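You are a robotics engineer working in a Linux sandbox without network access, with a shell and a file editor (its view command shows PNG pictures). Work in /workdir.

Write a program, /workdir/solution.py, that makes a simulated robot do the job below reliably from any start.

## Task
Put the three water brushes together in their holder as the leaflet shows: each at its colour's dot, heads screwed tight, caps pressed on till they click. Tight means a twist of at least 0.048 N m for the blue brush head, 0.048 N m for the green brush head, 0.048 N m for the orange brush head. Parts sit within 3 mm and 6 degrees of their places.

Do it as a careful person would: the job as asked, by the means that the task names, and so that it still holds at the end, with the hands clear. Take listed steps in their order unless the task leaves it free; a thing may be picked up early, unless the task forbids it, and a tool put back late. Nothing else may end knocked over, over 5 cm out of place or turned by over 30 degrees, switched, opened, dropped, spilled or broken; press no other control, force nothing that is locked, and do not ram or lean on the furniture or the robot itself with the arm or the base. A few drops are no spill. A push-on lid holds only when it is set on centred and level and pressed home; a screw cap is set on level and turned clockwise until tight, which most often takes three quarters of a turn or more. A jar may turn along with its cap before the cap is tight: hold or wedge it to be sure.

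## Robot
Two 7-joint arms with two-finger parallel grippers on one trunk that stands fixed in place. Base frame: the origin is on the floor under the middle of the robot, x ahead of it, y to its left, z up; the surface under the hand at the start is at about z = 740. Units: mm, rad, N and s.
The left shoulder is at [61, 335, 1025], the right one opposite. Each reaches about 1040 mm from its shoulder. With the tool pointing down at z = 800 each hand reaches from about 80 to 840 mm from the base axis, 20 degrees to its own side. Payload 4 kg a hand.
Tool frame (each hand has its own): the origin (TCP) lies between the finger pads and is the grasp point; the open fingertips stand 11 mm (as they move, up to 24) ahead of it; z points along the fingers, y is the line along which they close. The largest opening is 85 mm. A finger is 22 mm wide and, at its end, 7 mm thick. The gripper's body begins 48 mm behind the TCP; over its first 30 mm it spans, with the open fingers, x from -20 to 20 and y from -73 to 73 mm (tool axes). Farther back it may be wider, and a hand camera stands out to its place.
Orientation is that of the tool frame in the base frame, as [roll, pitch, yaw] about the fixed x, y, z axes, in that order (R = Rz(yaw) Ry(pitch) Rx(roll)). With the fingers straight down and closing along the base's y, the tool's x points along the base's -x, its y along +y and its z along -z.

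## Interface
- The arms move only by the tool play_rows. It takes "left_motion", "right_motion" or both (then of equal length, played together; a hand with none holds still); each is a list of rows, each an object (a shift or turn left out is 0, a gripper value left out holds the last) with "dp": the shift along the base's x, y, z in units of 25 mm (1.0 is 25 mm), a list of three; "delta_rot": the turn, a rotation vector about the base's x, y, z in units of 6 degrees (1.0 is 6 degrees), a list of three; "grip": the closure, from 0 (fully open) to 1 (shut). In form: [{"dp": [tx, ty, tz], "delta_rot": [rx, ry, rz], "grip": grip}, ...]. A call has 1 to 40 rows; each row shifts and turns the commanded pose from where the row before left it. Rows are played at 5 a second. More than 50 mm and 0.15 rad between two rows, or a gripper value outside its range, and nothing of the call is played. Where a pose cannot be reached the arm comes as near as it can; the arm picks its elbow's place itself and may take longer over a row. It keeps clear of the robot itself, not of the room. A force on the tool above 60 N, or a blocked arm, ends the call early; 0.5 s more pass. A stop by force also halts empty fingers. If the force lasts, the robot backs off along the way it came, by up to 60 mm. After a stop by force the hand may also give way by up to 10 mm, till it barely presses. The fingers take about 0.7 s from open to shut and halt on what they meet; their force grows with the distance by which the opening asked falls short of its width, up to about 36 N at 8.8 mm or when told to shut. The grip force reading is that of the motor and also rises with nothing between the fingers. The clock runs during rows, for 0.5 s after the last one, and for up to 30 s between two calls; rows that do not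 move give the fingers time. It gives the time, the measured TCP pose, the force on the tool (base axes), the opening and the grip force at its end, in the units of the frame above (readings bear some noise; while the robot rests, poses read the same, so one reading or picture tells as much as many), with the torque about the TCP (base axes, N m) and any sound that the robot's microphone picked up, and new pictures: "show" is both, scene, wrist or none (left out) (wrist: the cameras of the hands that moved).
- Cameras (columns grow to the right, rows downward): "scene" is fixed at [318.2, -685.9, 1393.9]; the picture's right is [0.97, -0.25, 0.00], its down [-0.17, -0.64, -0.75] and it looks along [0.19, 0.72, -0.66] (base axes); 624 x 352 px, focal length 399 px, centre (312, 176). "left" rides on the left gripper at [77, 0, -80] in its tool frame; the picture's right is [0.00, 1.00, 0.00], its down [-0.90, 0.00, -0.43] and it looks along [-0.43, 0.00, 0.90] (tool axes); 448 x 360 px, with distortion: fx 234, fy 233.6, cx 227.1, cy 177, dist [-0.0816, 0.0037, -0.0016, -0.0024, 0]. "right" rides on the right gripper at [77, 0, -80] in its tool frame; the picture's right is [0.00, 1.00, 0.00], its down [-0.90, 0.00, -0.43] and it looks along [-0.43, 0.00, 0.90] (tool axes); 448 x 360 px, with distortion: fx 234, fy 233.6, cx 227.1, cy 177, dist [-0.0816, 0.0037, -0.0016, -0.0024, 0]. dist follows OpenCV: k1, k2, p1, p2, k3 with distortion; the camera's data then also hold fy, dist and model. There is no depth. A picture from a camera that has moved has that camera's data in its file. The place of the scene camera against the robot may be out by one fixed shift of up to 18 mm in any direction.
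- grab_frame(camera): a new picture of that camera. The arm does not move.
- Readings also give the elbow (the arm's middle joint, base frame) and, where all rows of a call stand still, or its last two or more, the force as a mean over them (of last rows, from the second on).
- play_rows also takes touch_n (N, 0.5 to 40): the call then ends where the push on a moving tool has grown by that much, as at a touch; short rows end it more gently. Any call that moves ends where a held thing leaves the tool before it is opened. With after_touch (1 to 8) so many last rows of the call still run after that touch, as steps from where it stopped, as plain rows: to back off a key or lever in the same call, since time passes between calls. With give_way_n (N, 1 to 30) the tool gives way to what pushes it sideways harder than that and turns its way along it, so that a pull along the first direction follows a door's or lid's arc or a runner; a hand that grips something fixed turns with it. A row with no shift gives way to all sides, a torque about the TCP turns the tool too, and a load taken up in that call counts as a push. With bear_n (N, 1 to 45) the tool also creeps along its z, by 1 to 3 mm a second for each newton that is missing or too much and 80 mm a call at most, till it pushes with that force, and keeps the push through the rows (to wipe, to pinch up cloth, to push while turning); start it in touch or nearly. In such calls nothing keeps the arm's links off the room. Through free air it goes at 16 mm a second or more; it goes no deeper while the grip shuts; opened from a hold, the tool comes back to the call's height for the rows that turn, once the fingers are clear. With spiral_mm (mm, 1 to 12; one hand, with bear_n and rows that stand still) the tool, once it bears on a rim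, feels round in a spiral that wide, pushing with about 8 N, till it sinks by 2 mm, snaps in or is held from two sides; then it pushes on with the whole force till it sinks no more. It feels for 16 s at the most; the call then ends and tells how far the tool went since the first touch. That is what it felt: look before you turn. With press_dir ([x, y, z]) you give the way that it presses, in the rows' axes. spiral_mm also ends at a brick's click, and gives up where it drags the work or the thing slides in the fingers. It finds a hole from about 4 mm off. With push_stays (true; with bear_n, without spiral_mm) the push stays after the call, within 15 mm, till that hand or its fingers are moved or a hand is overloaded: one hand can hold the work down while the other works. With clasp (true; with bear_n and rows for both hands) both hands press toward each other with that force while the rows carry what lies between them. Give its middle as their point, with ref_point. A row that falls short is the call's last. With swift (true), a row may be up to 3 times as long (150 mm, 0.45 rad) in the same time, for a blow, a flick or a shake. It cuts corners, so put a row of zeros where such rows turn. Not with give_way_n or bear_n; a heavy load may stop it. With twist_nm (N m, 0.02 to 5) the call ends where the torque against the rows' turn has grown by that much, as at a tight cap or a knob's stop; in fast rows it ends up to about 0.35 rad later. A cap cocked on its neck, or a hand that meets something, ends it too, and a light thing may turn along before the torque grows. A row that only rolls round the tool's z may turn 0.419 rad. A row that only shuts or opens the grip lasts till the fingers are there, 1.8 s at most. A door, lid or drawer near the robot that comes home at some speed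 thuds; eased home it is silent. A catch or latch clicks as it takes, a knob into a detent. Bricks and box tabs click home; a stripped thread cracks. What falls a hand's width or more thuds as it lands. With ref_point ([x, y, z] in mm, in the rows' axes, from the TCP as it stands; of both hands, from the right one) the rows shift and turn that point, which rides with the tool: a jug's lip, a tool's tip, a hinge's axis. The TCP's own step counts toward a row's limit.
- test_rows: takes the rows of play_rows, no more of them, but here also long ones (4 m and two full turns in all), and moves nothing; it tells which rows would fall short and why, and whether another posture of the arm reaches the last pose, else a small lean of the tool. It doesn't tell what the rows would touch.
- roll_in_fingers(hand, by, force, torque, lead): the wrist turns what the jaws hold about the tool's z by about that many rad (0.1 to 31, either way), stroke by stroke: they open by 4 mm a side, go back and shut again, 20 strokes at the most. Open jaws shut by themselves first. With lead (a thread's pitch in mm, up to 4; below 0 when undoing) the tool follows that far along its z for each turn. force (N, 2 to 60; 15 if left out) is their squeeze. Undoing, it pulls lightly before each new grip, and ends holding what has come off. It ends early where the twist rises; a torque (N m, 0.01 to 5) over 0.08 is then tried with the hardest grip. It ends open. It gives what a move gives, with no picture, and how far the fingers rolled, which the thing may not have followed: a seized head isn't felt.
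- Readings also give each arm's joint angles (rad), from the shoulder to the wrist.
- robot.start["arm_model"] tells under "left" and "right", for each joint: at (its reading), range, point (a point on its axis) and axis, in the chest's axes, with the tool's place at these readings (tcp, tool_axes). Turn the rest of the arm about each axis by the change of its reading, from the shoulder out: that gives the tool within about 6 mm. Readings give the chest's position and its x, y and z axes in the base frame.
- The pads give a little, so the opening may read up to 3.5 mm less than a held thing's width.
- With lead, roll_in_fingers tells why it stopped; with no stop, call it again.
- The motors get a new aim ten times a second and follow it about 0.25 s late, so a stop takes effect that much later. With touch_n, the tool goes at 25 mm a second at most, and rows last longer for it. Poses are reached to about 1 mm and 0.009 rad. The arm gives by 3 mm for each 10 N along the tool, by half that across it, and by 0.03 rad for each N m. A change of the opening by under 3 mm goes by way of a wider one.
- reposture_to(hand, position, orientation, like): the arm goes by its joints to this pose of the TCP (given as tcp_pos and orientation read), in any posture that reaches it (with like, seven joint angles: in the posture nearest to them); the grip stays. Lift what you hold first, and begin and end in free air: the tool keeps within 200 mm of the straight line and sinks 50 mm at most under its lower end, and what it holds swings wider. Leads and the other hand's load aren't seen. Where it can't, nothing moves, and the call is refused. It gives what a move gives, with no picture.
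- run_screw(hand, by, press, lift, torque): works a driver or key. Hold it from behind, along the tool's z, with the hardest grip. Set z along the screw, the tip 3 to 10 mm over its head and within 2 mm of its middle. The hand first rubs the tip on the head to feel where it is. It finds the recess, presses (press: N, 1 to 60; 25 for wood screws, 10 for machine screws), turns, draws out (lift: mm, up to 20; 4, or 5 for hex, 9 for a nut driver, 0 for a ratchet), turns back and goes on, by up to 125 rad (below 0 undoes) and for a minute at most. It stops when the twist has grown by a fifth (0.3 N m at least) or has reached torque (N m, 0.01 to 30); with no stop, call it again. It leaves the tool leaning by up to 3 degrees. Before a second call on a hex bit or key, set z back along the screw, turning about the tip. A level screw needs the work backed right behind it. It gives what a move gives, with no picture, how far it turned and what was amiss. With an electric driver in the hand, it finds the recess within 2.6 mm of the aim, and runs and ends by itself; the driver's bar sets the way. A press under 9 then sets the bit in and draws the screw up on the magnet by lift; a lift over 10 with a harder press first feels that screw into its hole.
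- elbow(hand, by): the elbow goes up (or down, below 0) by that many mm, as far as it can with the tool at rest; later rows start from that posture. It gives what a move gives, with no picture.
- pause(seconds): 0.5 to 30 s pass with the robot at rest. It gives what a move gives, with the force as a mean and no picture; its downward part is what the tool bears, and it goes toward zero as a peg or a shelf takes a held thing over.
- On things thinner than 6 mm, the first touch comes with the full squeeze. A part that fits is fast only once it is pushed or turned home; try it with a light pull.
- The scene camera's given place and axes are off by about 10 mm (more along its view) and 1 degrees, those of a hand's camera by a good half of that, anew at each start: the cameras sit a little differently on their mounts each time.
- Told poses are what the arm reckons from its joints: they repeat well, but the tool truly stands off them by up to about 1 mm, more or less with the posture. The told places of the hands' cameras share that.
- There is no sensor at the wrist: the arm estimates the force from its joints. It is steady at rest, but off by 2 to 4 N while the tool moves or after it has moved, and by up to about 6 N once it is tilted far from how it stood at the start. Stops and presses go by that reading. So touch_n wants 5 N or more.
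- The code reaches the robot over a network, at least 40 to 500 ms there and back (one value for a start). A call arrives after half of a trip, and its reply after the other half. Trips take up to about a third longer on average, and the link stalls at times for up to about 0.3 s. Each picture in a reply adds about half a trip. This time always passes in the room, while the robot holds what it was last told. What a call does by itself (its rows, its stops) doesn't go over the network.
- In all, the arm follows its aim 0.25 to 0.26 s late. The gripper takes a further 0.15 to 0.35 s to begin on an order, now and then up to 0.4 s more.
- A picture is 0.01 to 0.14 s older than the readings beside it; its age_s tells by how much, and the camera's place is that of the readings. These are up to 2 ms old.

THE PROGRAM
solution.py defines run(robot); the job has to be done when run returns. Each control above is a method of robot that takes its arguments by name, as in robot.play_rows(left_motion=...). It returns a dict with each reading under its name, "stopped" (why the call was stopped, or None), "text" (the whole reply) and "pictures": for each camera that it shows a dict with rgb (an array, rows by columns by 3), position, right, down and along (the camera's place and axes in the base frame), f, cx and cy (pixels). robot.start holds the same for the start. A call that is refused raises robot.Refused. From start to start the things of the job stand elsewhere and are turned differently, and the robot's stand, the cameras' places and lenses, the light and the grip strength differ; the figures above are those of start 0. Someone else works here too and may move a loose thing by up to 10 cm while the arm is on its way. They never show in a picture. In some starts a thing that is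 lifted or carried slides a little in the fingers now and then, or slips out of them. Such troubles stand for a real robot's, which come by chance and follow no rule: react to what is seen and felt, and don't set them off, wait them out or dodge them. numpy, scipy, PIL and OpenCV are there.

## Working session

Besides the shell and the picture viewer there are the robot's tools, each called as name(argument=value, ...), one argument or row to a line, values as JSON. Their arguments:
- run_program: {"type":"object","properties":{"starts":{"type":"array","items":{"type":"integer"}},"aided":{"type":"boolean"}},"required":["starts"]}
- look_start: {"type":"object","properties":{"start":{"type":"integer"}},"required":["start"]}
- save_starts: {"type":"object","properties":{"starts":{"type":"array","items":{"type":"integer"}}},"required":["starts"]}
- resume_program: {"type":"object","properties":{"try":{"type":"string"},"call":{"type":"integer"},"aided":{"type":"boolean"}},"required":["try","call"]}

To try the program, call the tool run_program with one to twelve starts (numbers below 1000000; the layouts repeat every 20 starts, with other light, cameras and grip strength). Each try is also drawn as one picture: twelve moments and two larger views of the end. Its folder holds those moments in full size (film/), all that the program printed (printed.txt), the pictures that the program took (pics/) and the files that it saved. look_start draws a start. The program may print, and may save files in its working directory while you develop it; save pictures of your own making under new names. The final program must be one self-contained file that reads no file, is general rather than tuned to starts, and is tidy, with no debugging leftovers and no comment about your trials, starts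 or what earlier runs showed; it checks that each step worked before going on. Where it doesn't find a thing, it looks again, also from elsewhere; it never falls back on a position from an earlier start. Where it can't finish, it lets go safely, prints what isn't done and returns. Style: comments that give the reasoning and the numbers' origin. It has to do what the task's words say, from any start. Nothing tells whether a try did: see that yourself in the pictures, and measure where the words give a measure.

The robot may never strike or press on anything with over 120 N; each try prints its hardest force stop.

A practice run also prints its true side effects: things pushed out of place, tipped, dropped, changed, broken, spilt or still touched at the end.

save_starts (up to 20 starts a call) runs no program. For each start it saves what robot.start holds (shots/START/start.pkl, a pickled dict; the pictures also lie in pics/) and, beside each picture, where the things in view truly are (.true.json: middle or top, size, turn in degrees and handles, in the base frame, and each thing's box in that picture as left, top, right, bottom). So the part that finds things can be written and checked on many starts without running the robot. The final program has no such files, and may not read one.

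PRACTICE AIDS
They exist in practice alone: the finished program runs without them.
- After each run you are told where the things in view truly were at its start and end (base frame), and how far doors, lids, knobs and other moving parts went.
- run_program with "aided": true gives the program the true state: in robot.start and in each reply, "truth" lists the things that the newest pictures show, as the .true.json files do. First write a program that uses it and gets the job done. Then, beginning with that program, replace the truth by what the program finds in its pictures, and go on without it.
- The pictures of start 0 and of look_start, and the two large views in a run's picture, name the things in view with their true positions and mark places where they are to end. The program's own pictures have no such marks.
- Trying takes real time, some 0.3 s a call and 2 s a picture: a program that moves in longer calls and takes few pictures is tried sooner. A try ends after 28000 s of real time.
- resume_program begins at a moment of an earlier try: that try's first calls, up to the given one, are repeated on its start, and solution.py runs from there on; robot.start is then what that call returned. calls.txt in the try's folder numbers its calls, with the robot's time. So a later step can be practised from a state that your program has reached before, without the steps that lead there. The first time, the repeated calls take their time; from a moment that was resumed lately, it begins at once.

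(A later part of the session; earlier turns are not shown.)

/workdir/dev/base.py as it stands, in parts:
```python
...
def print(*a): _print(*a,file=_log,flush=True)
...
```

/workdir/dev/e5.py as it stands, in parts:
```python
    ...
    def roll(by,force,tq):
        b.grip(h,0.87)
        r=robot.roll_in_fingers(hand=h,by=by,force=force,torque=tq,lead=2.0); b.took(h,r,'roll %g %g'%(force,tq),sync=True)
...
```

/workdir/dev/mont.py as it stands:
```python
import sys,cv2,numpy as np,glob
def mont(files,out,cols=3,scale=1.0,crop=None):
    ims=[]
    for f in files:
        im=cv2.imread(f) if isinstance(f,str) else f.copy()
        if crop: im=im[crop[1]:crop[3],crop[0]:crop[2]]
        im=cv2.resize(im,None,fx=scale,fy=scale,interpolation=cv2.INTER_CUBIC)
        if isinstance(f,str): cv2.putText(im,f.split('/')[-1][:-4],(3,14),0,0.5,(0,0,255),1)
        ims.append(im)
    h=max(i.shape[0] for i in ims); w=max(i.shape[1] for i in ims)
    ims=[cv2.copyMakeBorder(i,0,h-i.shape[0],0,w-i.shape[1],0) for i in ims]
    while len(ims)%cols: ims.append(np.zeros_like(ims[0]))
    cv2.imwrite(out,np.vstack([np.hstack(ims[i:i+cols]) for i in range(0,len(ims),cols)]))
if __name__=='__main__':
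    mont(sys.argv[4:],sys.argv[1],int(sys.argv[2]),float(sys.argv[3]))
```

```bash
cd /workdir; cat > dev/pk.py <<'EOF'
import pickle,glob,cv2,numpy as np,sys
sys.path.insert(0,'/workdir/dev')
from mont import mont
def load(pat): 
    out=[]
    for f in sorted(glob.glob(pat)):
        p=pickle.load(open(f,'rb')); p['file']=f
        t=p.get('truth'); 
        if t is not None: p['T']={x['name']:x for x in (t if isinstance(t,list) else t['things'])}
        out.append(p)
    return out
def bgr(p): return np.ascontiguousarray(p['rgb'][:,:,::-1])
EOF
python3 - <<'EOF'
import sys; sys.path.insert(0,'/workdir/dev')
from pk import *
a=load('runs/008_start13/p*lying.pkl'); b=load('runs/008_start14/p*lying.pkl')
for p in load('runs/008_start13/p0*.pkl'):
    t=p['T'].get('green brush cap')
    if t: print(p['file'][-14:-4],t['centre'],t['yaw'],end=' | ')
c=load('runs/008_start7/p*held.pkl')[-1:]+load('runs/008_start7/p*back.pkl')[-1:]
ims=[bgr(p)[60:300,104:344] for p in a+c[:1]+b+c[1:]]
mont(ims,'/tmp/a.png',6,1.3)
EOF
```

```text
1_cal_left [529.0, -437.0, 747.0] 180.0 | 2_cal_left [529.0, -437.0, 747.0] 180.0 | 3_cal_left [529.0, -437.0, 747.0] 180.0 | 4_cal_left [529.0, -437.0, 747.0] 180.0 | 5_cal_left [529.0, -437.0, 747.0] 180.0 | 6_cal_left [529.0, -437.0, 747.0] 180.0 | 7_sur_left [529.0, -437.0, 747.0] 180.0 | 8_sur_left [529.0, -437.0, 747.0] 180.0 | 9_sur_left [529.0, -437.0, 747.0] 180.0 | _cal_right [529.0, -437.0, 747.0] 180.0 | _cal_right [529.0, -437.0, 747.0] 180.0 | _cal_right [529.0, -437.0, 747.0] 180.0 | _cal_right [529.0, -437.0, 747.0] 180.0 | _cal_right [529.0, -437.0, 747.0] 180.0 | _cal_right [529.0, -437.0, 747.0] 180.0 | _sur_right [529.0, -437.0, 747.0] 180.0 | _sur_right [529.0, -437.0, 747.0] 180.0 | _sur_right [529.0, -437.0, 747.0] 180.0 | p019_hover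 [529.0, -437.0, 747.0] 180.0 | /p020_near [529.0, -437.0, 747.0] 180.0 | /p021_held [529.0, -437.0, 747.0] 180.0 | /p022_back [529.0, -437.0, 747.0] 180.0 | p023_hover [529.0, -437.0, 747.0] 180.0 | /p024_near [529.0, -437.0, 747.0] 180.0 | /p025_held [529.0, -437.0, 747.0] 180.0 | /p026_back [529.0, -437.0, 747.0] 180.0 | p027_hover [529.0, -437.0, 747.0] 180.0 | /p028_near [529.0, -437.0, 747.0] 180.0 | /p029_held [529.0, -437.0, 747.0] 180.0 | /p030_back [529.0, -437.0, 747.0] 180.0 | p031_hover [529.0, -437.0, 747.0] 180.0 | /p032_near [529.0, -437.0, 747.0] 180.0 | /p033_held [529.0, -437.0, 747.0] 180.0 | /p034_back [529.0, -437.0, 747.0] 180.0 | p035_hover [529.0, -437.0, 747.0] 180.0 | p036_lying [454.0, -479.0, 747.0] 133.0 | p037_lying [454.0, -479.0, 747.0] 133.0 | p038_lying [454.0, -479.0, 747.0] 133.0 | p039_lying [454.0, -479.0, 747.0] 133.0 | p040_lying [454.0, -479.0, 747.0] 133.0 | p041_hover [454.0, -479.0, 747.0] 133.0 | /p042_near [454.0, -479.0, 747.0] 133.0 | /p043_held [454.0, -479.0, 747.0] 133.0 | /p044_back [454.0, -479.0, 747.0] 133.0 | 
```

View /tmp/a.png

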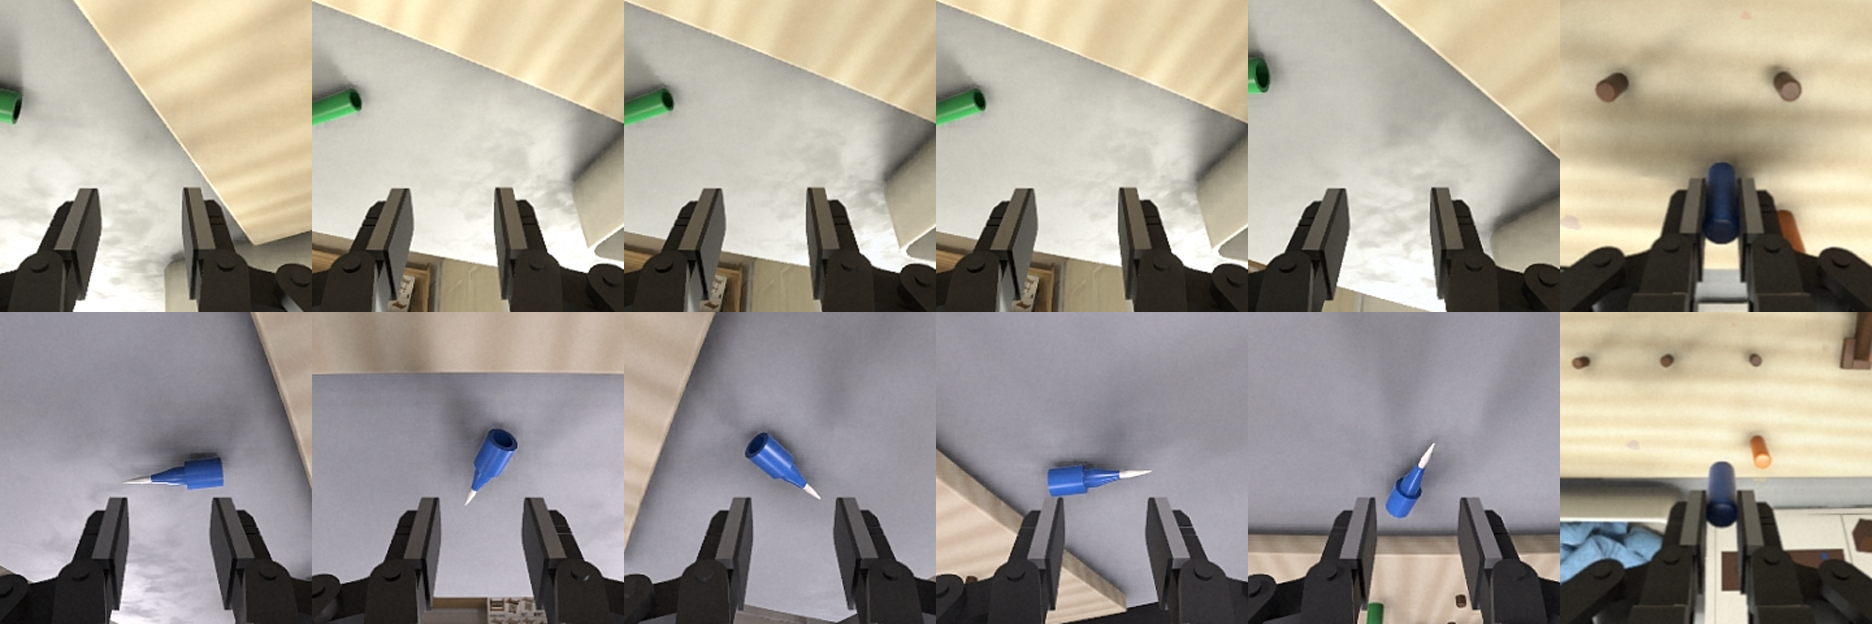

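```bash
cd /workdir; cat > dev/seg0.py <<'EOF'
import sys; sys.path.insert(0,'/workdir/dev')
from pk import *
def hs(rgb):
    f=cv2.GaussianBlur(rgb.astype(np.float32),(0,0),0.7)+4
    return np.log(f[...,0]/f[...,1]),np.log(f[...,2]/f[...,1]),f
import itertools
H=np.zeros((300,300))
tiles=[]
for s in (13,14,1,5,7,10,15,17):
  for cam in('left','right'):
    H=np.zeros((200,200))
    for p in load(f'runs/008_start{s}/p*.pkl'):
        if p['cam']!=cam: continue
        r,b,f=hs(p['rgb']); m=f.max(2)>30
        H+=np.histogram2d(b[m],r[m],200,[[-1.8,1.2],[-1.6,1.4]])[0]
    im=cv2.applyColorMap((np.clip(np.log1p(H)/9,0,1)*255).astype(np.uint8),cv2.COLORMAP_INFERNO)
    im=cv2.resize(im,None,fx=1.5,fy=1.5,interpolation=0)
    for v in (-1,-.5,0,.5,1):
        cv2.line(im,(int((v+1.6)*100),0),(int((v+1.6)*100),300),(80,80,0)); cv2.line(im,(0,int((v+1.8)*100)),(300,int((v+1.8)*100)),(80,80,0))
    cv2.putText(im,f'{s} {cam}',(3,14),0,.5,(255,255,255)); tiles.append(im)
mont(tiles,'/tmp/a.png',6,1)
EOF
python3 dev/seg0.py
```

```text
(no output)
```

View /tmp/a.png

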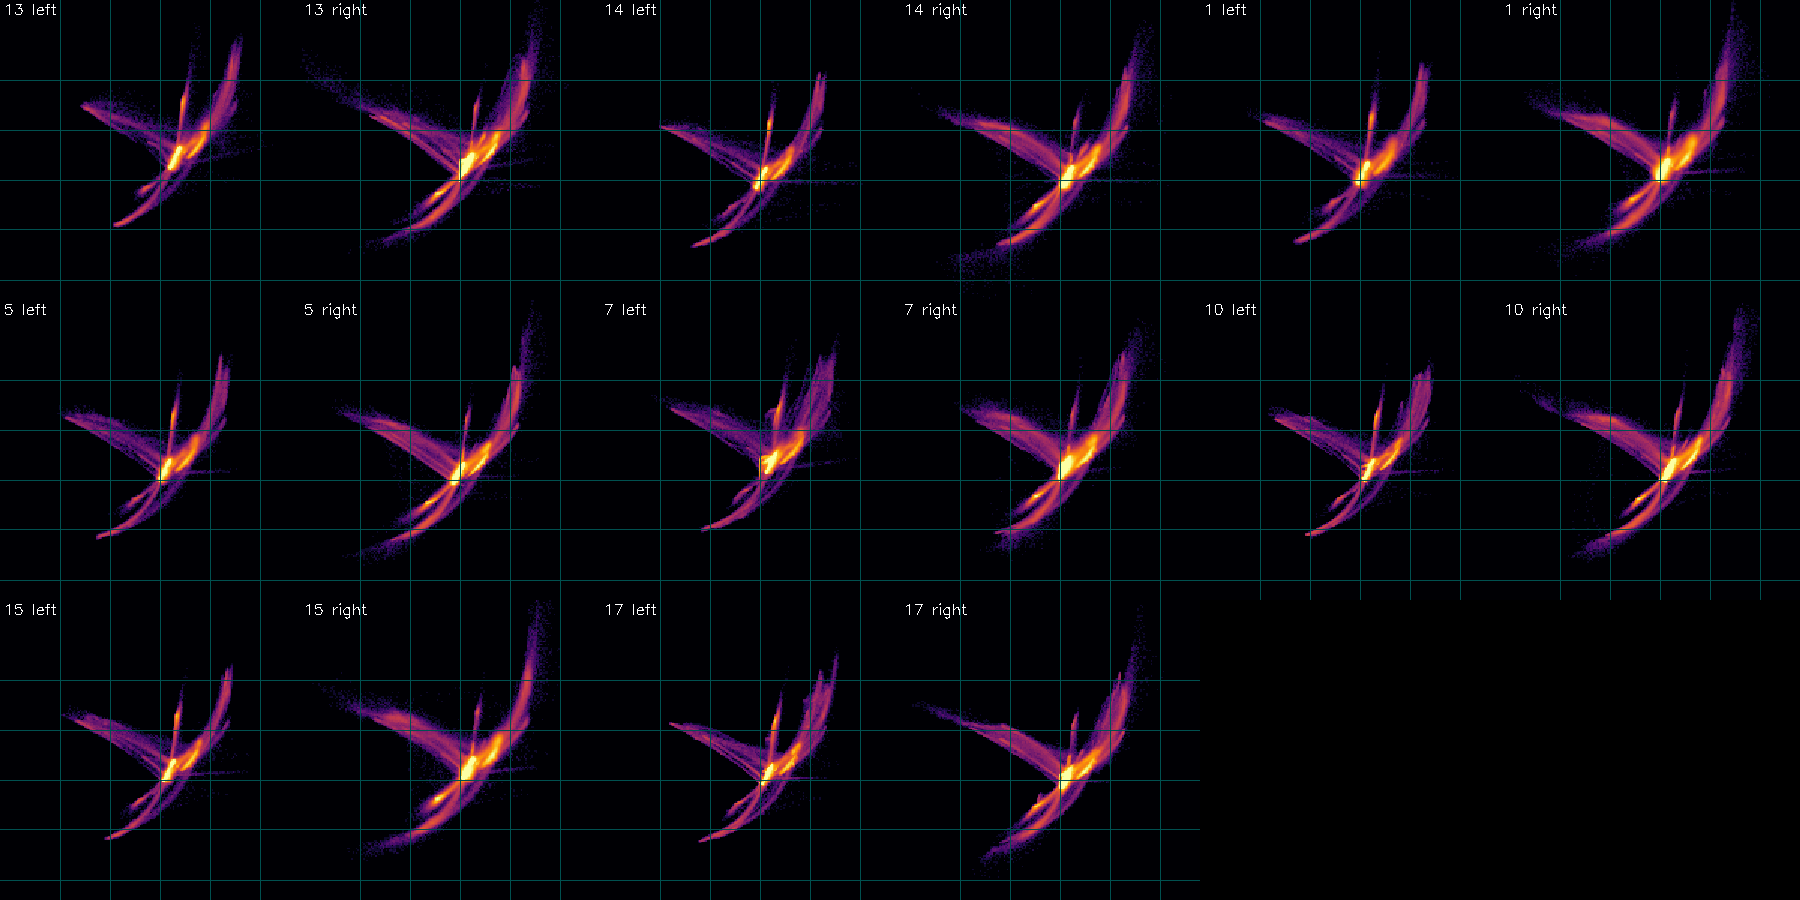

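```bash
mkdir -p /workdir/src; cd /workdir; cat > src/10_head.py <<'EOF'
"""Put three water brushes together in their holder: barrels, then heads, then caps.

Units are mm, degrees (unless named otherwise), N and s, in the robot's base frame.
"""
import itertools

import cv2
import numpy as np
from scipy.optimize import least_squares
from scipy.spatial.transform import Rotation

HANDS = ("left", "right")
COLOURS = ("orange", "green", "blue")
UP = np.array([0.0, 0.0, 1.0])

# The set's measures. The holder's frame has its origin in the middle of its top, y along the
# row of holes and the dots on the -x side.
TABLE_Z = 740.0          # from the robot's description; only a first guess
BOARD_THICK = 18.0
HOLDER_HIGH = 34.0
HOLDER_HALF = (28.0, 90.0)
SLOTS = (-60.0, 0.0, 60.0)
HOLE_HALF = (7.5, 9.0)
HOLE_DEEP = 26.0
DOT_X, DOT_R = -18.0, 5.5
BOARD_X, BOARD_Y = (-190.0, 140.0), (-380.0, 380.0)
PEGS = [(x, y) for x in (-65.0, 25.0) for y in (-160.0, -230.0, -300.0)]
PEG_HIGH = 16.0

# Each part as convex pieces, each piece as rings of (height over the foot, radius). The last
# piece of a barrel (its neck) and of a head (its bristles) is white, not coloured.
SHAPE = {
    "barrel": [[(0, 6.5), (2, 8), (88, 8), (90, 7)], [(90, 4), (99, 4)]],
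    "head": [[(0, 7.5), (18, 7.5)], [(18, 5.3), (26, 5.3), (37, 3)], [(37, 3), (43, 2.6), (52, 0.3)]],
    "cap": [[(0, 7), (41, 7), (42, 6)]],
}
COLOURED = {"barrel": 1, "head": 2, "cap": 1}
LENGTH = {"barrel": 99.0, "head": 52.0, "cap": 42.0}
WIDTH = {"barrel": 16.0, "head": 15.0, "cap": 14.0}
LYING_AXIS = {"barrel": 6.5, "head": 7.5, "cap": 7.0}    # height of the axis when it lies


def unit(v):
    return v / np.maximum(np.linalg.norm(v, axis=-1, keepdims=True), 1e-9)


def turn(rotvec):
    return Rotation.from_rotvec(rotvec).as_matrix()


def about_y(deg):
    return turn([0.0, np.radians(deg), 0.0])


def about_z(deg):
    return turn([0.0, 0.0, np.radians(deg)])


def heading(v):
    return float(np.degrees(np.arctan2(v[1], v[0])))


def wrap(deg):
    return (deg + 180.0) % 360.0 - 180.0


def angle_between(a, b):
    return float(np.degrees(np.arccos(np.clip(unit(a) @ unit(b), -1.0, 1.0))))


class Pose:
    """A frame: origin p and axes R (as columns). For a part, p is its foot and z its axis."""

    def __init__(self, p, R=None):
        self.p = np.array(p, float)
        self.R = np.eye(3) if R is None else np.array(R, float)

    @property
    def axis(self):
        return self.R[:, 2]

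    def at(self, local):
        return np.asarray(local, float) @ self.R.T + self.p

    def local(self, points):
        return (np.asarray(points, float) - self.p) @ self.R

    def __mul__(self, other):
        return Pose(self.at(other.p), self.R @ other.R)

    def inverse(self):
        return Pose(-self.R.T @ self.p, self.R.T)

    def nudged(self, step, pivot=(0.0, 0.0, 0.0)):
        """Shifted by step[:3] and turned by step[3:] (rad) about a pivot, all in its own axes."""
        rot = turn(step[3:])
        return self * Pose(step[:3] + pivot - rot @ pivot, rot)


EOF
cat > src/20_vision.py <<'EOF'
# ---------------------------------------------------------------------------- pictures

WOOD_CHROMA = np.array([0.08, -0.24])   # log(R/G), log(B/G) of the board under white light
DARK_FLOOR = 4.0                        # grey levels added, so that noise in black has no hue


def ramp(x, low, high):
    return np.clip((x - low) / (high - low), 0.0, 1.0)


class Lens:
    """What is learnt about one camera: its true seat on its mount, and its colour cast."""

    def __init__(self):
        self.seat = np.zeros(6)
        self.cast = np.zeros(2)


class View:
    """One picture with its camera, and for each part colour a map (0..1) of where it shows."""

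    def __init__(self, picture, lens, tool=None, opening=0.0):
        self.lens, self.tool, self.opening = lens, tool, opening
        self.rgb = np.asarray(picture["rgb"], np.float32)
        axes = np.array([picture[k] for k in ("right", "down", "along")], float).T
        self.told = Pose(picture["position"], Rotation.from_matrix(axes).as_matrix())
        self.focal = np.array([picture["f"], picture.get("fy", picture["f"])], float)
        self.centre = np.array([picture["cx"], picture["cy"]], float)
        self.dist = np.array(picture.get("dist", np.zeros(5)), float)
        self.size = np.array(self.rgb.shape[1::-1])
        self.paint()

    def paint(self):
        log = np.log(cv2.GaussianBlur(self.rgb, (0, 0), 0.7) + DARK_FLOOR)
        r = log[..., 0] - log[..., 1] - float(self.lens.cast[0])
        b = log[..., 2] - log[..., 1] - float(self.lens.cast[1])
        self.red, self.blue, self.light = r, b, log.mean(axis=2)
        # In (r, b) the plastics lie near: green (-0.8, -0.6), blue (-0.5, 0.55), orange
        # (0.65, -0.9); the holder lies near (0.4, -0.3) and the blue shirt near (-0.3, 0.2).
        self.maps = {
            "green": ramp(-r, 0.1, 0.4) * ramp(-b, 0.0, 0.2),
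            "blue": ramp(b, 0.1, 0.42) * ramp(b + 0.8 * r, -0.12, 0.08),
            "orange": ramp(r, 0.25, 0.45) * ramp(-b, 0.42, 0.66),
        }

    @property
    def camera(self):
        return self.told.nudged(self.lens.seat)

    def pixels(self, seen):
        """Pixels of points given in the camera's own frame (OpenCV's lens model)."""
        xy = seen[..., :2] / np.maximum(seen[..., 2:], 1.0)
        xy = xy / np.maximum(1.0, np.linalg.norm(xy, axis=-1, keepdims=True) / 1.9)
        x, y = xy[..., 0], xy[..., 1]
        k1, k2, p1, p2, k3 = self.dist
        rr = x * x + y * y
        radial = 1 + rr * (k1 + rr * (k2 + rr * k3))
        u = x * radial + 2 * p1 * x * y + p2 * (rr + 2 * x * x)
        v = y * radial + 2 * p2 * x * y + p1 * (rr + 2 * y * y)
        return np.stack([u, v], axis=-1) * self.focal + self.centre

    def project(self, points):
        return self.pixels(self.camera.local(points))

    def rays(self, px):
        px = np.asarray(px, float)
        seen = np.concatenate([(px - self.centre) / self.focal, np.ones(px.shape[:-1] + (1,))], -1)
        for _ in range(12):
            seen[..., :2] += (px - self.pixels(seen)) / self.focal
        return seen @ self.camera.R.T

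    def on_level(self, px, z):
        """Where the pixels' rays meet the level z."""
        origin, rays = self.camera.p, self.rays(px)
        return origin + rays * ((z - origin[2]) / np.minimum(rays[..., 2:], -0.02))

    def inside(self, px, margin=0.0):
        return np.all((px >= margin) & (px <= self.size - 1 - margin), axis=-1)

    def sample(self, image, px):
        grid = np.asarray(px, np.float32).reshape(len(px), -1, 2)
        out = cv2.remap(image, grid, None, cv2.INTER_LINEAR, borderMode=cv2.BORDER_REPLICATE)
        return out.reshape(np.shape(px)[:-1] + image.shape[2:])

    def blobs(self, colour, least):
        count, labels, stats, _ = cv2.connectedComponentsWithStats(
            (self.maps[colour] > 0.5).astype(np.uint8))
        return [np.argwhere(labels == i)[:, ::-1].astype(float)
                for i in range(1, count) if stats[i, cv2.CC_STAT_AREA] >= least]

    def edges(self, image, px, normals, reach, least):
        """Along each outward normal, the place where `image` steps down by `least` or more.

        The step is found in `image`; its place is then refined to a part of a pixel by seeing
        how the colours on its two sides mix.
        """
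        t = np.arange(-reach - 2.0, reach + 2.01, 0.5)
        profile = self.sample(image, px[:, None] + t[:, None] * normals[:, None])
        step = (profile[:, :-8] + profile[:, 2:-6] - profile[:, 6:-2] - profile[:, 8:]) / 2
        t = t[4:-4]
        best = np.argmax(step * (1 - 0.4 * np.abs(t) / reach), axis=1)
        good = step[np.arange(len(px)), best] > least
        offset, t = t[best], np.arange(-2.5, 2.51, 0.5)
        for _ in range(2):
            rgb = self.sample(self.rgb, px[:, None] + (offset[:, None] + t)[..., None] * normals[:, None])
            outer = rgb[:, -2:].mean(axis=1, keepdims=True)
            span = rgb[:, :2].mean(axis=1, keepdims=True) - outer
            share = ((rgb[:, 2:-2] - outer) * span).sum(-1) / ((span * span).sum(-1) + 1.0)
            offset = offset + 0.5 * np.clip(share, 0.0, 1.0).sum(axis=1) - 1.75
        found = px + offset[:, None] * normals
        return found, good & self.inside(found, 3.0)


def learn_cast(view, holder):
    """Take the camera's colour cast from the bare board round the holder."""
    spots = [(x, y, -HOLDER_HIGH) for x in (-90, -75, -60, 60, 75, 90) for y in range(-130, 131, 10)]
    px = view.project(holder.at(spots))
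    px = px[view.inside(px)]
    light = view.sample(view.light, px)
    px = px[light >= np.median(light)]       # the darker half may be fingers or shadow
    chroma = np.array([np.median(view.sample(m, px)) for m in (view.red, view.blue)])
    view.lens.cast = np.clip(view.lens.cast + chroma - WOOD_CHROMA, -0.25, 0.25)
    view.paint()


def settle(residuals, start, spread, scale=0.5):
    """Robust least squares; `spread` is how far each unknown is expected to be from zero.

    Neighbouring edge points err alike, so each is counted as being good to 1.5 px only.
    """
    spread = np.asarray(spread, float)

    def cost(x):
        miss = residuals(x * spread)
        miss = np.sign(miss) * scale * np.sqrt(np.log1p((miss / scale) ** 2))     # Cauchy's loss
        return np.concatenate([miss / 1.5, x])
    return least_squares(cost, np.asarray(start, float) / spread, max_nfev=12).x * spread


# ---------------------------------------------------------------------------- the holder

def spot_holder(view, top_z):
    """The holder's rough pose and the y of each colour's slot, from its dots; or None.

    The leaflet shows such dots too, but not at the true spacing and not beside dark holes.
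    """
    def dots(colour):
        spots = [view.on_level(blob, top_z) for blob in view.blobs(colour, 4)]
        return [s.mean(axis=0) for s in spots if np.ptp(s, axis=0).max() < 4 * DOT_R]

    best, best_score = None, 0.35
    for blue, green in itertools.product(dots("blue"), dots("green")):
        for order in itertools.permutations(SLOTS):
            slot = dict(zip(COLOURS, order))
            apart = slot["blue"] - slot["green"]
            if abs(np.linalg.norm(blue - green) / abs(apart) - 1) > 0.14:
                continue
            rot = about_z(heading((blue - green) / apart) - 90)
            pose = Pose((blue + green) / 2 - rot @ [DOT_X, (slot["blue"] + slot["green"]) / 2, 0], rot)
            hole, wood, dot = (view.project(pose.at(points)) for points in (
                [(0, y, 0) for y in SLOTS],
                [(x, y, 0) for x in (DOT_X, 0, 15) for y in (-78, -30, 30, 78)],
                [(DOT_X, slot["orange"], 0)]))
            if not view.inside(np.vstack([hole, dot]), 2).all():
                continue
            shade = np.median(view.sample(view.light, wood))
            score = shade - view.sample(view.light, hole).max()
            if (score > best_score and np.median(view.sample(view.red, wood)) > 0.12
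                    and view.sample(view.light, dot)[0] > shade + 0.1
                    and view.sample(view.red, dot)[0] > 0.2):
                best, best_score = (pose, slot), score
    return best


def holder_edges(view, holder, slot, filled, reach):
    """Points on the dots, the empty holes and the top's rim, and where the picture has them."""
    ring = np.radians(np.arange(0, 360, 15))
    ring = np.stack([np.cos(ring), np.sin(ring), 0 * ring], axis=1)

    def sides(half, middle, count):
        for i, sign in itertools.product((0, 1), (-1, 1)):
            out = sign * np.eye(3)[i]
            along = np.linspace(-0.7, 0.7, count)[:, None] * half[1 - i] * np.eye(3)[1 - i]
            yield middle + out * half[i] + along, np.tile(out, (count, 1))

    groups = []
    for colour, y in slot.items():
        image = view.light + view.red if colour == "orange" else view.maps[colour]
        groups.append((image, [DOT_X, y, 0] + DOT_R * ring, ring, 0.2))
        if colour not in filled:
            groups += [(-view.light, *side, 0.25) for side in sides(HOLE_HALF, np.array([0, y, 0]), 6)]
    eye = holder.local(view.camera.p)
    for points, out in sides(HOLDER_HALF, np.zeros(3), 20):
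        if (eye - points[0]) @ out[0] < -5:          # only a far rim stands against the board
            groups.append((-view.light, points, out, 0.25))
    found = []
    for image, points, out, least in groups:
        px = view.project(holder.at(points))
        tangent = view.project(holder.at(points + 0.1 * np.cross(UP, out))) - px
        normals = unit(tangent[:, ::-1] * [1, -1])
        normals *= np.sign(((view.project(holder.at(points + 0.1 * out)) - px) * normals).sum(1))[:, None]
        edge, good = view.edges(image, px, normals, reach, least)
        found.append((points[good], normals[good], edge[good]))
    return [np.vstack(column) for column in zip(*found)]


def fit_holder(view, holder, slot, filled=(), spread=(3, 3, 0.5, 0.002, 0.002, 0.03), reaches=(6, 3, 2)):
    """Refine the holder's pose in one view; gives the pose and the edge points that agree."""
    step, camera = np.zeros(6), view.camera
    for reach in reaches:
        points, normals, edge = holder_edges(view, holder.nudged(step), slot, filled, reach)

        def miss(x):
            return ((view.pixels(camera.local(holder.nudged(x).at(points))) - edge) * normals).sum(1)
        step = settle(miss, step, spread, scale=reach / 4)
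    agree = np.abs(miss(step)) < 1.0
    return holder.nudged(step), (points[agree], normals[agree], edge[agree])


def calibrate(views, evidence, holder):
    """Find the camera's seat and the holder's pose from views with the wrist turned about.

    The description puts a hand's camera about 6 mm and 0.6 degrees off its given place. Each
    view also gets a small shift of its own, since the arm stands up to 1 mm off what it tells.
    """
    lens = views[0].lens

    def miss(x):
        pose = holder.nudged(np.r_[x[6:9], 0, 0, x[9]])
        return np.concatenate([
            ((view.pixels(view.told.nudged(x[:6]).local(pose.at(points) + shift)) - edge) * normals).sum(1)
            for view, (points, normals, edge), shift in zip(views, evidence, x[10:].reshape(-1, 3))])
    spread = np.r_[[5.0] * 3, [0.012] * 3, [20.0] * 3, 0.1, [0.25] * 3 * len(views)]
    x = np.r_[lens.seat, np.zeros(len(spread) - 6)]
    for scale in (30.0, 0.5):
        x = settle(miss, x, spread, scale)
    lens.seat = x[:6]
    return holder.nudged(np.r_[x[6:9], 0, 0, x[9]]), float(np.abs(x[10:]).max())


# ---------------------------------------------------------------------------- the parts

def piece_points(kind):
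    """The corners of each convex piece. A barrel is a rounded 13 x 16 box, flat along its x."""
    a = np.radians(np.arange(0, 360, 11.25))
    circle = np.stack([np.cos(a), np.sin(a)], axis=1)
    pieces = []
    for i, rings in enumerate(SHAPE[kind]):
        section = circle
        if kind == "barrel" and i == 0:
            section = np.sign(circle) * np.abs(circle) ** BARREL_ROUND * [13 / 16, 1]
        pieces.append(np.vstack([np.c_[r * section, np.full(len(a), z)] for z, r in rings]))
    return pieces


BARREL_ROUND = 0.7
PIECES = {kind: piece_points(kind) for kind in SHAPE}


def outline(view, kind, pose):
    """Points (in the part's frame) on the rim of its coloured image, their pixels and normals."""
    seen_as = view.camera.inverse() * pose
    hulls = []
    for corners in PIECES[kind]:
        seen = seen_as.at(corners)
        if seen[:, 2].min() < 15:
            return np.zeros((0, 3)), np.zeros((0, 2)), np.zeros((0, 2))
        flat = seen[:, :2] / seen[:, 2:] * view.focal          # before the lens bends lines
        order = cv2.convexHull(flat.astype(np.float32), returnPoints=False).ravel()
        side = np.roll(flat[order], -1, axis=0) - flat[order]
        hulls.append((corners[order], flat[order], unit(side[:, ::-1] * [1, -1]), side))
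    found = []
    for i, (corners, flat, normals, side) in enumerate(hulls[:COLOURED[kind]]):
        ends = np.r_[0, np.cumsum(np.linalg.norm(side, axis=1))]
        s = np.linspace(0, ends[-1], int(np.clip(ends[-1] / 2, 12, 140)), endpoint=False)
        j = np.searchsorted(ends, s, side="right") - 1
        share = ((s - ends[j]) / np.maximum(ends[j + 1] - ends[j], 1e-9))[:, None]
        at = flat[j] + share * side[j]
        free = np.ones(len(s), bool)
        for k, (_, other, other_normals, _) in enumerate(hulls):
            if k != i:
                free &= ((at[:, None] - other) * other_normals).sum(-1).max(axis=1) > 1.5
        points = corners[j] + share * (np.roll(corners, -1, axis=0)[j] - corners[j])
        found.append((points[free], normals[j][free]))
    points, normals = (np.vstack(column) for column in zip(*found))
    return points, view.pixels(seen_as.at(points)), normals


def fit_part(views, kind, colour, pose, spread, reaches=(6, 3, 2)):
    """Refine a part's pose on its outline in the views; `spread` is per axis of its own frame.

    Blur and shading make a part look a little fatter or thinner, which is fitted along.
    """
    pivot = np.array([0, 0, LENGTH[kind] / 3])
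    x = np.zeros(7)
    for reach in reaches:
        evidence = []
        for view in views:
            points, px, normals = outline(view, kind, pose.nudged(x[:6], pivot))
            if len(points):
                edge, good = view.edges(view.maps[colour], px, normals, reach, 0.3)
                evidence.append((view, view.camera.inverse(), points[good], normals[good], edge[good]))
        if sum(len(e[2]) for e in evidence) < 8:
            break

        def miss(x):
            moved = pose.nudged(x[:6], pivot)
            return np.concatenate([((view.pixels((back * moved).at(points)) - edge) * normals).sum(1) + x[6]
                                   for view, back, points, normals, edge in evidence])
        x = settle(miss, x, np.r_[spread, 0.3], scale=reach / 4)
    return pose.nudged(x[:6], pivot)


EOF
cat > dev/lib.py <<'EOF'
import sys,glob,time; sys.path.insert(0,'/workdir/dev')
from pk import *
for f in sorted(glob.glob('/workdir/src/[1-2]*.py')): exec(compile(open(f).read(),f,'exec'))
np.set_printoptions(suppress=True,precision=2,linewidth=200)
def mk(p,lens):
    v=View(p,lens,Pose(p['tcp'],p['R']) if 'tcp' in p else None,p.get('width',0)); v.p=p; return v
def calib(ps,verbose=False):
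    lens=Lens(); vs=[]; ev=[]; first=None
    for p in ps:
        v=mk(p,lens); g=spot_holder(v,792)
        if g is None: 
            if verbose: print('no holder',p['file'])
            continue
        if first is None: learn_cast(v,g[0]); first=g
        h,e=fit_holder(v,g[0],g[1],spread=(5,5,8,.02,.02,.05)); vs.append(v); ev.append(e)
    H,w=calibrate(vs,ev,first[0])
    return lens,H,first[1],w,vs,ev
def draw(v,items,sc=3,box=None):
    im=cv2.resize(np.ascontiguousarray(v.rgb[:,:,::-1]).astype(np.uint8),None,fx=sc,fy=sc,interpolation=cv2.INTER_CUBIC)
    for px,c in items:
        for q in px: cv2.circle(im,tuple(np.round((q+.5)*sc-.5).astype(int).clip(-9999,9999).tolist()),0 if sc<4 else 1,c,-1)
    if box is not None:
        x0,y0,x1,y1=[int(max(0,b*sc)) for b in box]; im=im[y0:y1,x0:x1]
    return im
EOF
cat > dev/t1.py <<'EOF'
exec(open('/workdir/dev/lib.py').read())
for s in (13,14,1,5,7,10,15,17):
  for cam in('left','right'):
    t=time.time(); ps=load(f'runs/008_start{s}/p*cal_{cam}.pkl')
    lens,H,slot,w,vs,ev=calib(ps,True)
    print(s,cam,lens.seat[:3],np.degrees(lens.seat[3:]),'H',H.p-ps[0]['T']['brush holder']['centre']-[0,0,17],round(heading(H.R[:,0]),2),'w',round(w,2),[len(e[0]) for e in ev],lens.cast,round(time.time()-t,1))
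ims=[]
for v,e in list(zip(vs,ev))[::5]:
    h,e=fit_holder(v,H,slot); px=v.project(h.at(e[0]))
    ims.append(draw(v,[(px,(0,0,255)),(e[2],(0,255,255))],4,np.r_[px.min(0)-10,px.max(0)+10]))
mont(ims,'/tmp/a.png',2,0.9)
EOF
python3 dev/t1.py
```

```text
13 left [ 3.44 -4.6  -1.04] [ 0.36 -0.05  0.04] H [-0.75 -0.09 -0.65] -0.19 w 0.13 [202, 200, 172, 181, 203, 172] [ 0.09 -0.03] 1.0
13 right [ 6.87 -0.37  0.57] [-0.63  0.67  0.66] H [ 0.66  0.1  -1.19] -0.21 w 0.07 [203, 201, 199, 200, 202, 202] [0.02 0.02] 0.8
14 left [6.14 5.46 7.7 ] [-0.57  0.79 -0.02] H [-0.23 -0.18 -0.13] 0.03 w 0.17 [204, 200, 185, 182, 183, 193] [-0.04  0.16] 0.7
14 right [-3.56  3.79  1.4 ] [ 0.1  -0.14 -0.09] H [-0.16  1.52  0.36] 0.28 w 0.19 [204, 202, 181, 186, 204, 191] [0.01 0.15] 0.8
1 left [ 4.58 -4.7  -3.58] [-0.44  0.16  0.  ] H [ 0.83  0.49 -0.62] 0.05 w 0.11 [204, 194, 178, 171, 202, 170] [-0.02  0.11] 0.8
1 right [-2.89 -3.27  8.25] [-0.38 -0.01  0.09] H [-0.9   0.45 -1.18] 0.36 w 0.16 [201, 192, 193, 193, 193, 196] [-0.03  0.08] 0.9
5 left [-3.36  1.14 -7.32] [-0.07  0.19 -0.27] H [-0.67  0.21 -0.98] -0.27 w 0.2 [204, 193, 175, 176, 203, 176] [-0.    0.08] 0.9
5 right [-1.31  1.73 -3.84] [-0.19  0.21  0.15] H [0.71 0.58 0.01] -0.1 w 0.16 [204, 199, 182, 176, 204, 183] [-0.07  0.12] 0.7
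no holder runs/008_start7/p002_cal_left.pkl
7 left [ 5.42  4.79 -4.41] [-0.08 -0.15 -0.3 ] H [-0.23  0.07 -1.89] -0.23 w 0.11 [204, 181, 173, 200, 175] [0.02 0.02] 0.8
no holder runs/008_start7/p015_cal_right.pkl
7 right [-0.21  4.3  -4.47] [-0.49 -0.19 -0.09] H [-1.18  1.17 -1.16] -0.02 w 0.14 [204, 96, 176, 178, 203] [-0.04  0.08] 1.1
10 left [2.82 0.32 4.72] [-0.43  0.1   0.09] H [ 1.37  0.76 -0.91] 0.1 w 0.1 [203, 186, 173, 175, 199, 172] [0.02 0.07] 0.8
10 right [-0.05 -6.44  0.55] [-0.67  0.32 -0.2 ] H [-0.11 -0.11 -0.05] -0.14 w 0.13 [195, 184, 175, 183, 196, 174] [0.03 0.08] 0.7
15 left [ 1.56 -0.66 -3.52] [-0.24 -0.11 -0.18] H [ 0.69 -0.19 -0.66] -0.22 w 0.14 [199, 195, 161, 177, 173, 174] [0.03 0.09] 0.6
15 right [-1.85 -4.05 -3.21] [-0.66 -0.2   0.73] H [-0.38  0.14 -0.4 ] -0.02 w 0.1 [203, 195, 200, 197, 201, 198] [0.03 0.06] 0.8
17 left [ 1.51 -4.68 -4.75] [-1.29 -0.49 -0.58] H [-0.86  0.85 -1.62] 0.46 w 0.11 [194, 194, 195, 195, 195, 195] [-0.    0.14] 1.1
no holder runs/008_start17/p011_cal_right.pkl
no holder runs/008_start17/p012_cal_right.pkl
no holder runs/008_start17/p013_cal_right.pkl
no holder runs/008_start17/p014_cal_right.pkl
no holder runs/008_start17/p015_cal_right.pkl
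17 right [-0.13  0.12 -0.9 ] [-0.06  0.02  0.01] H [-29.94   2.41 -13.81] -179.93 w 0.0 [103] [-0.01  0.16] 0.3
```

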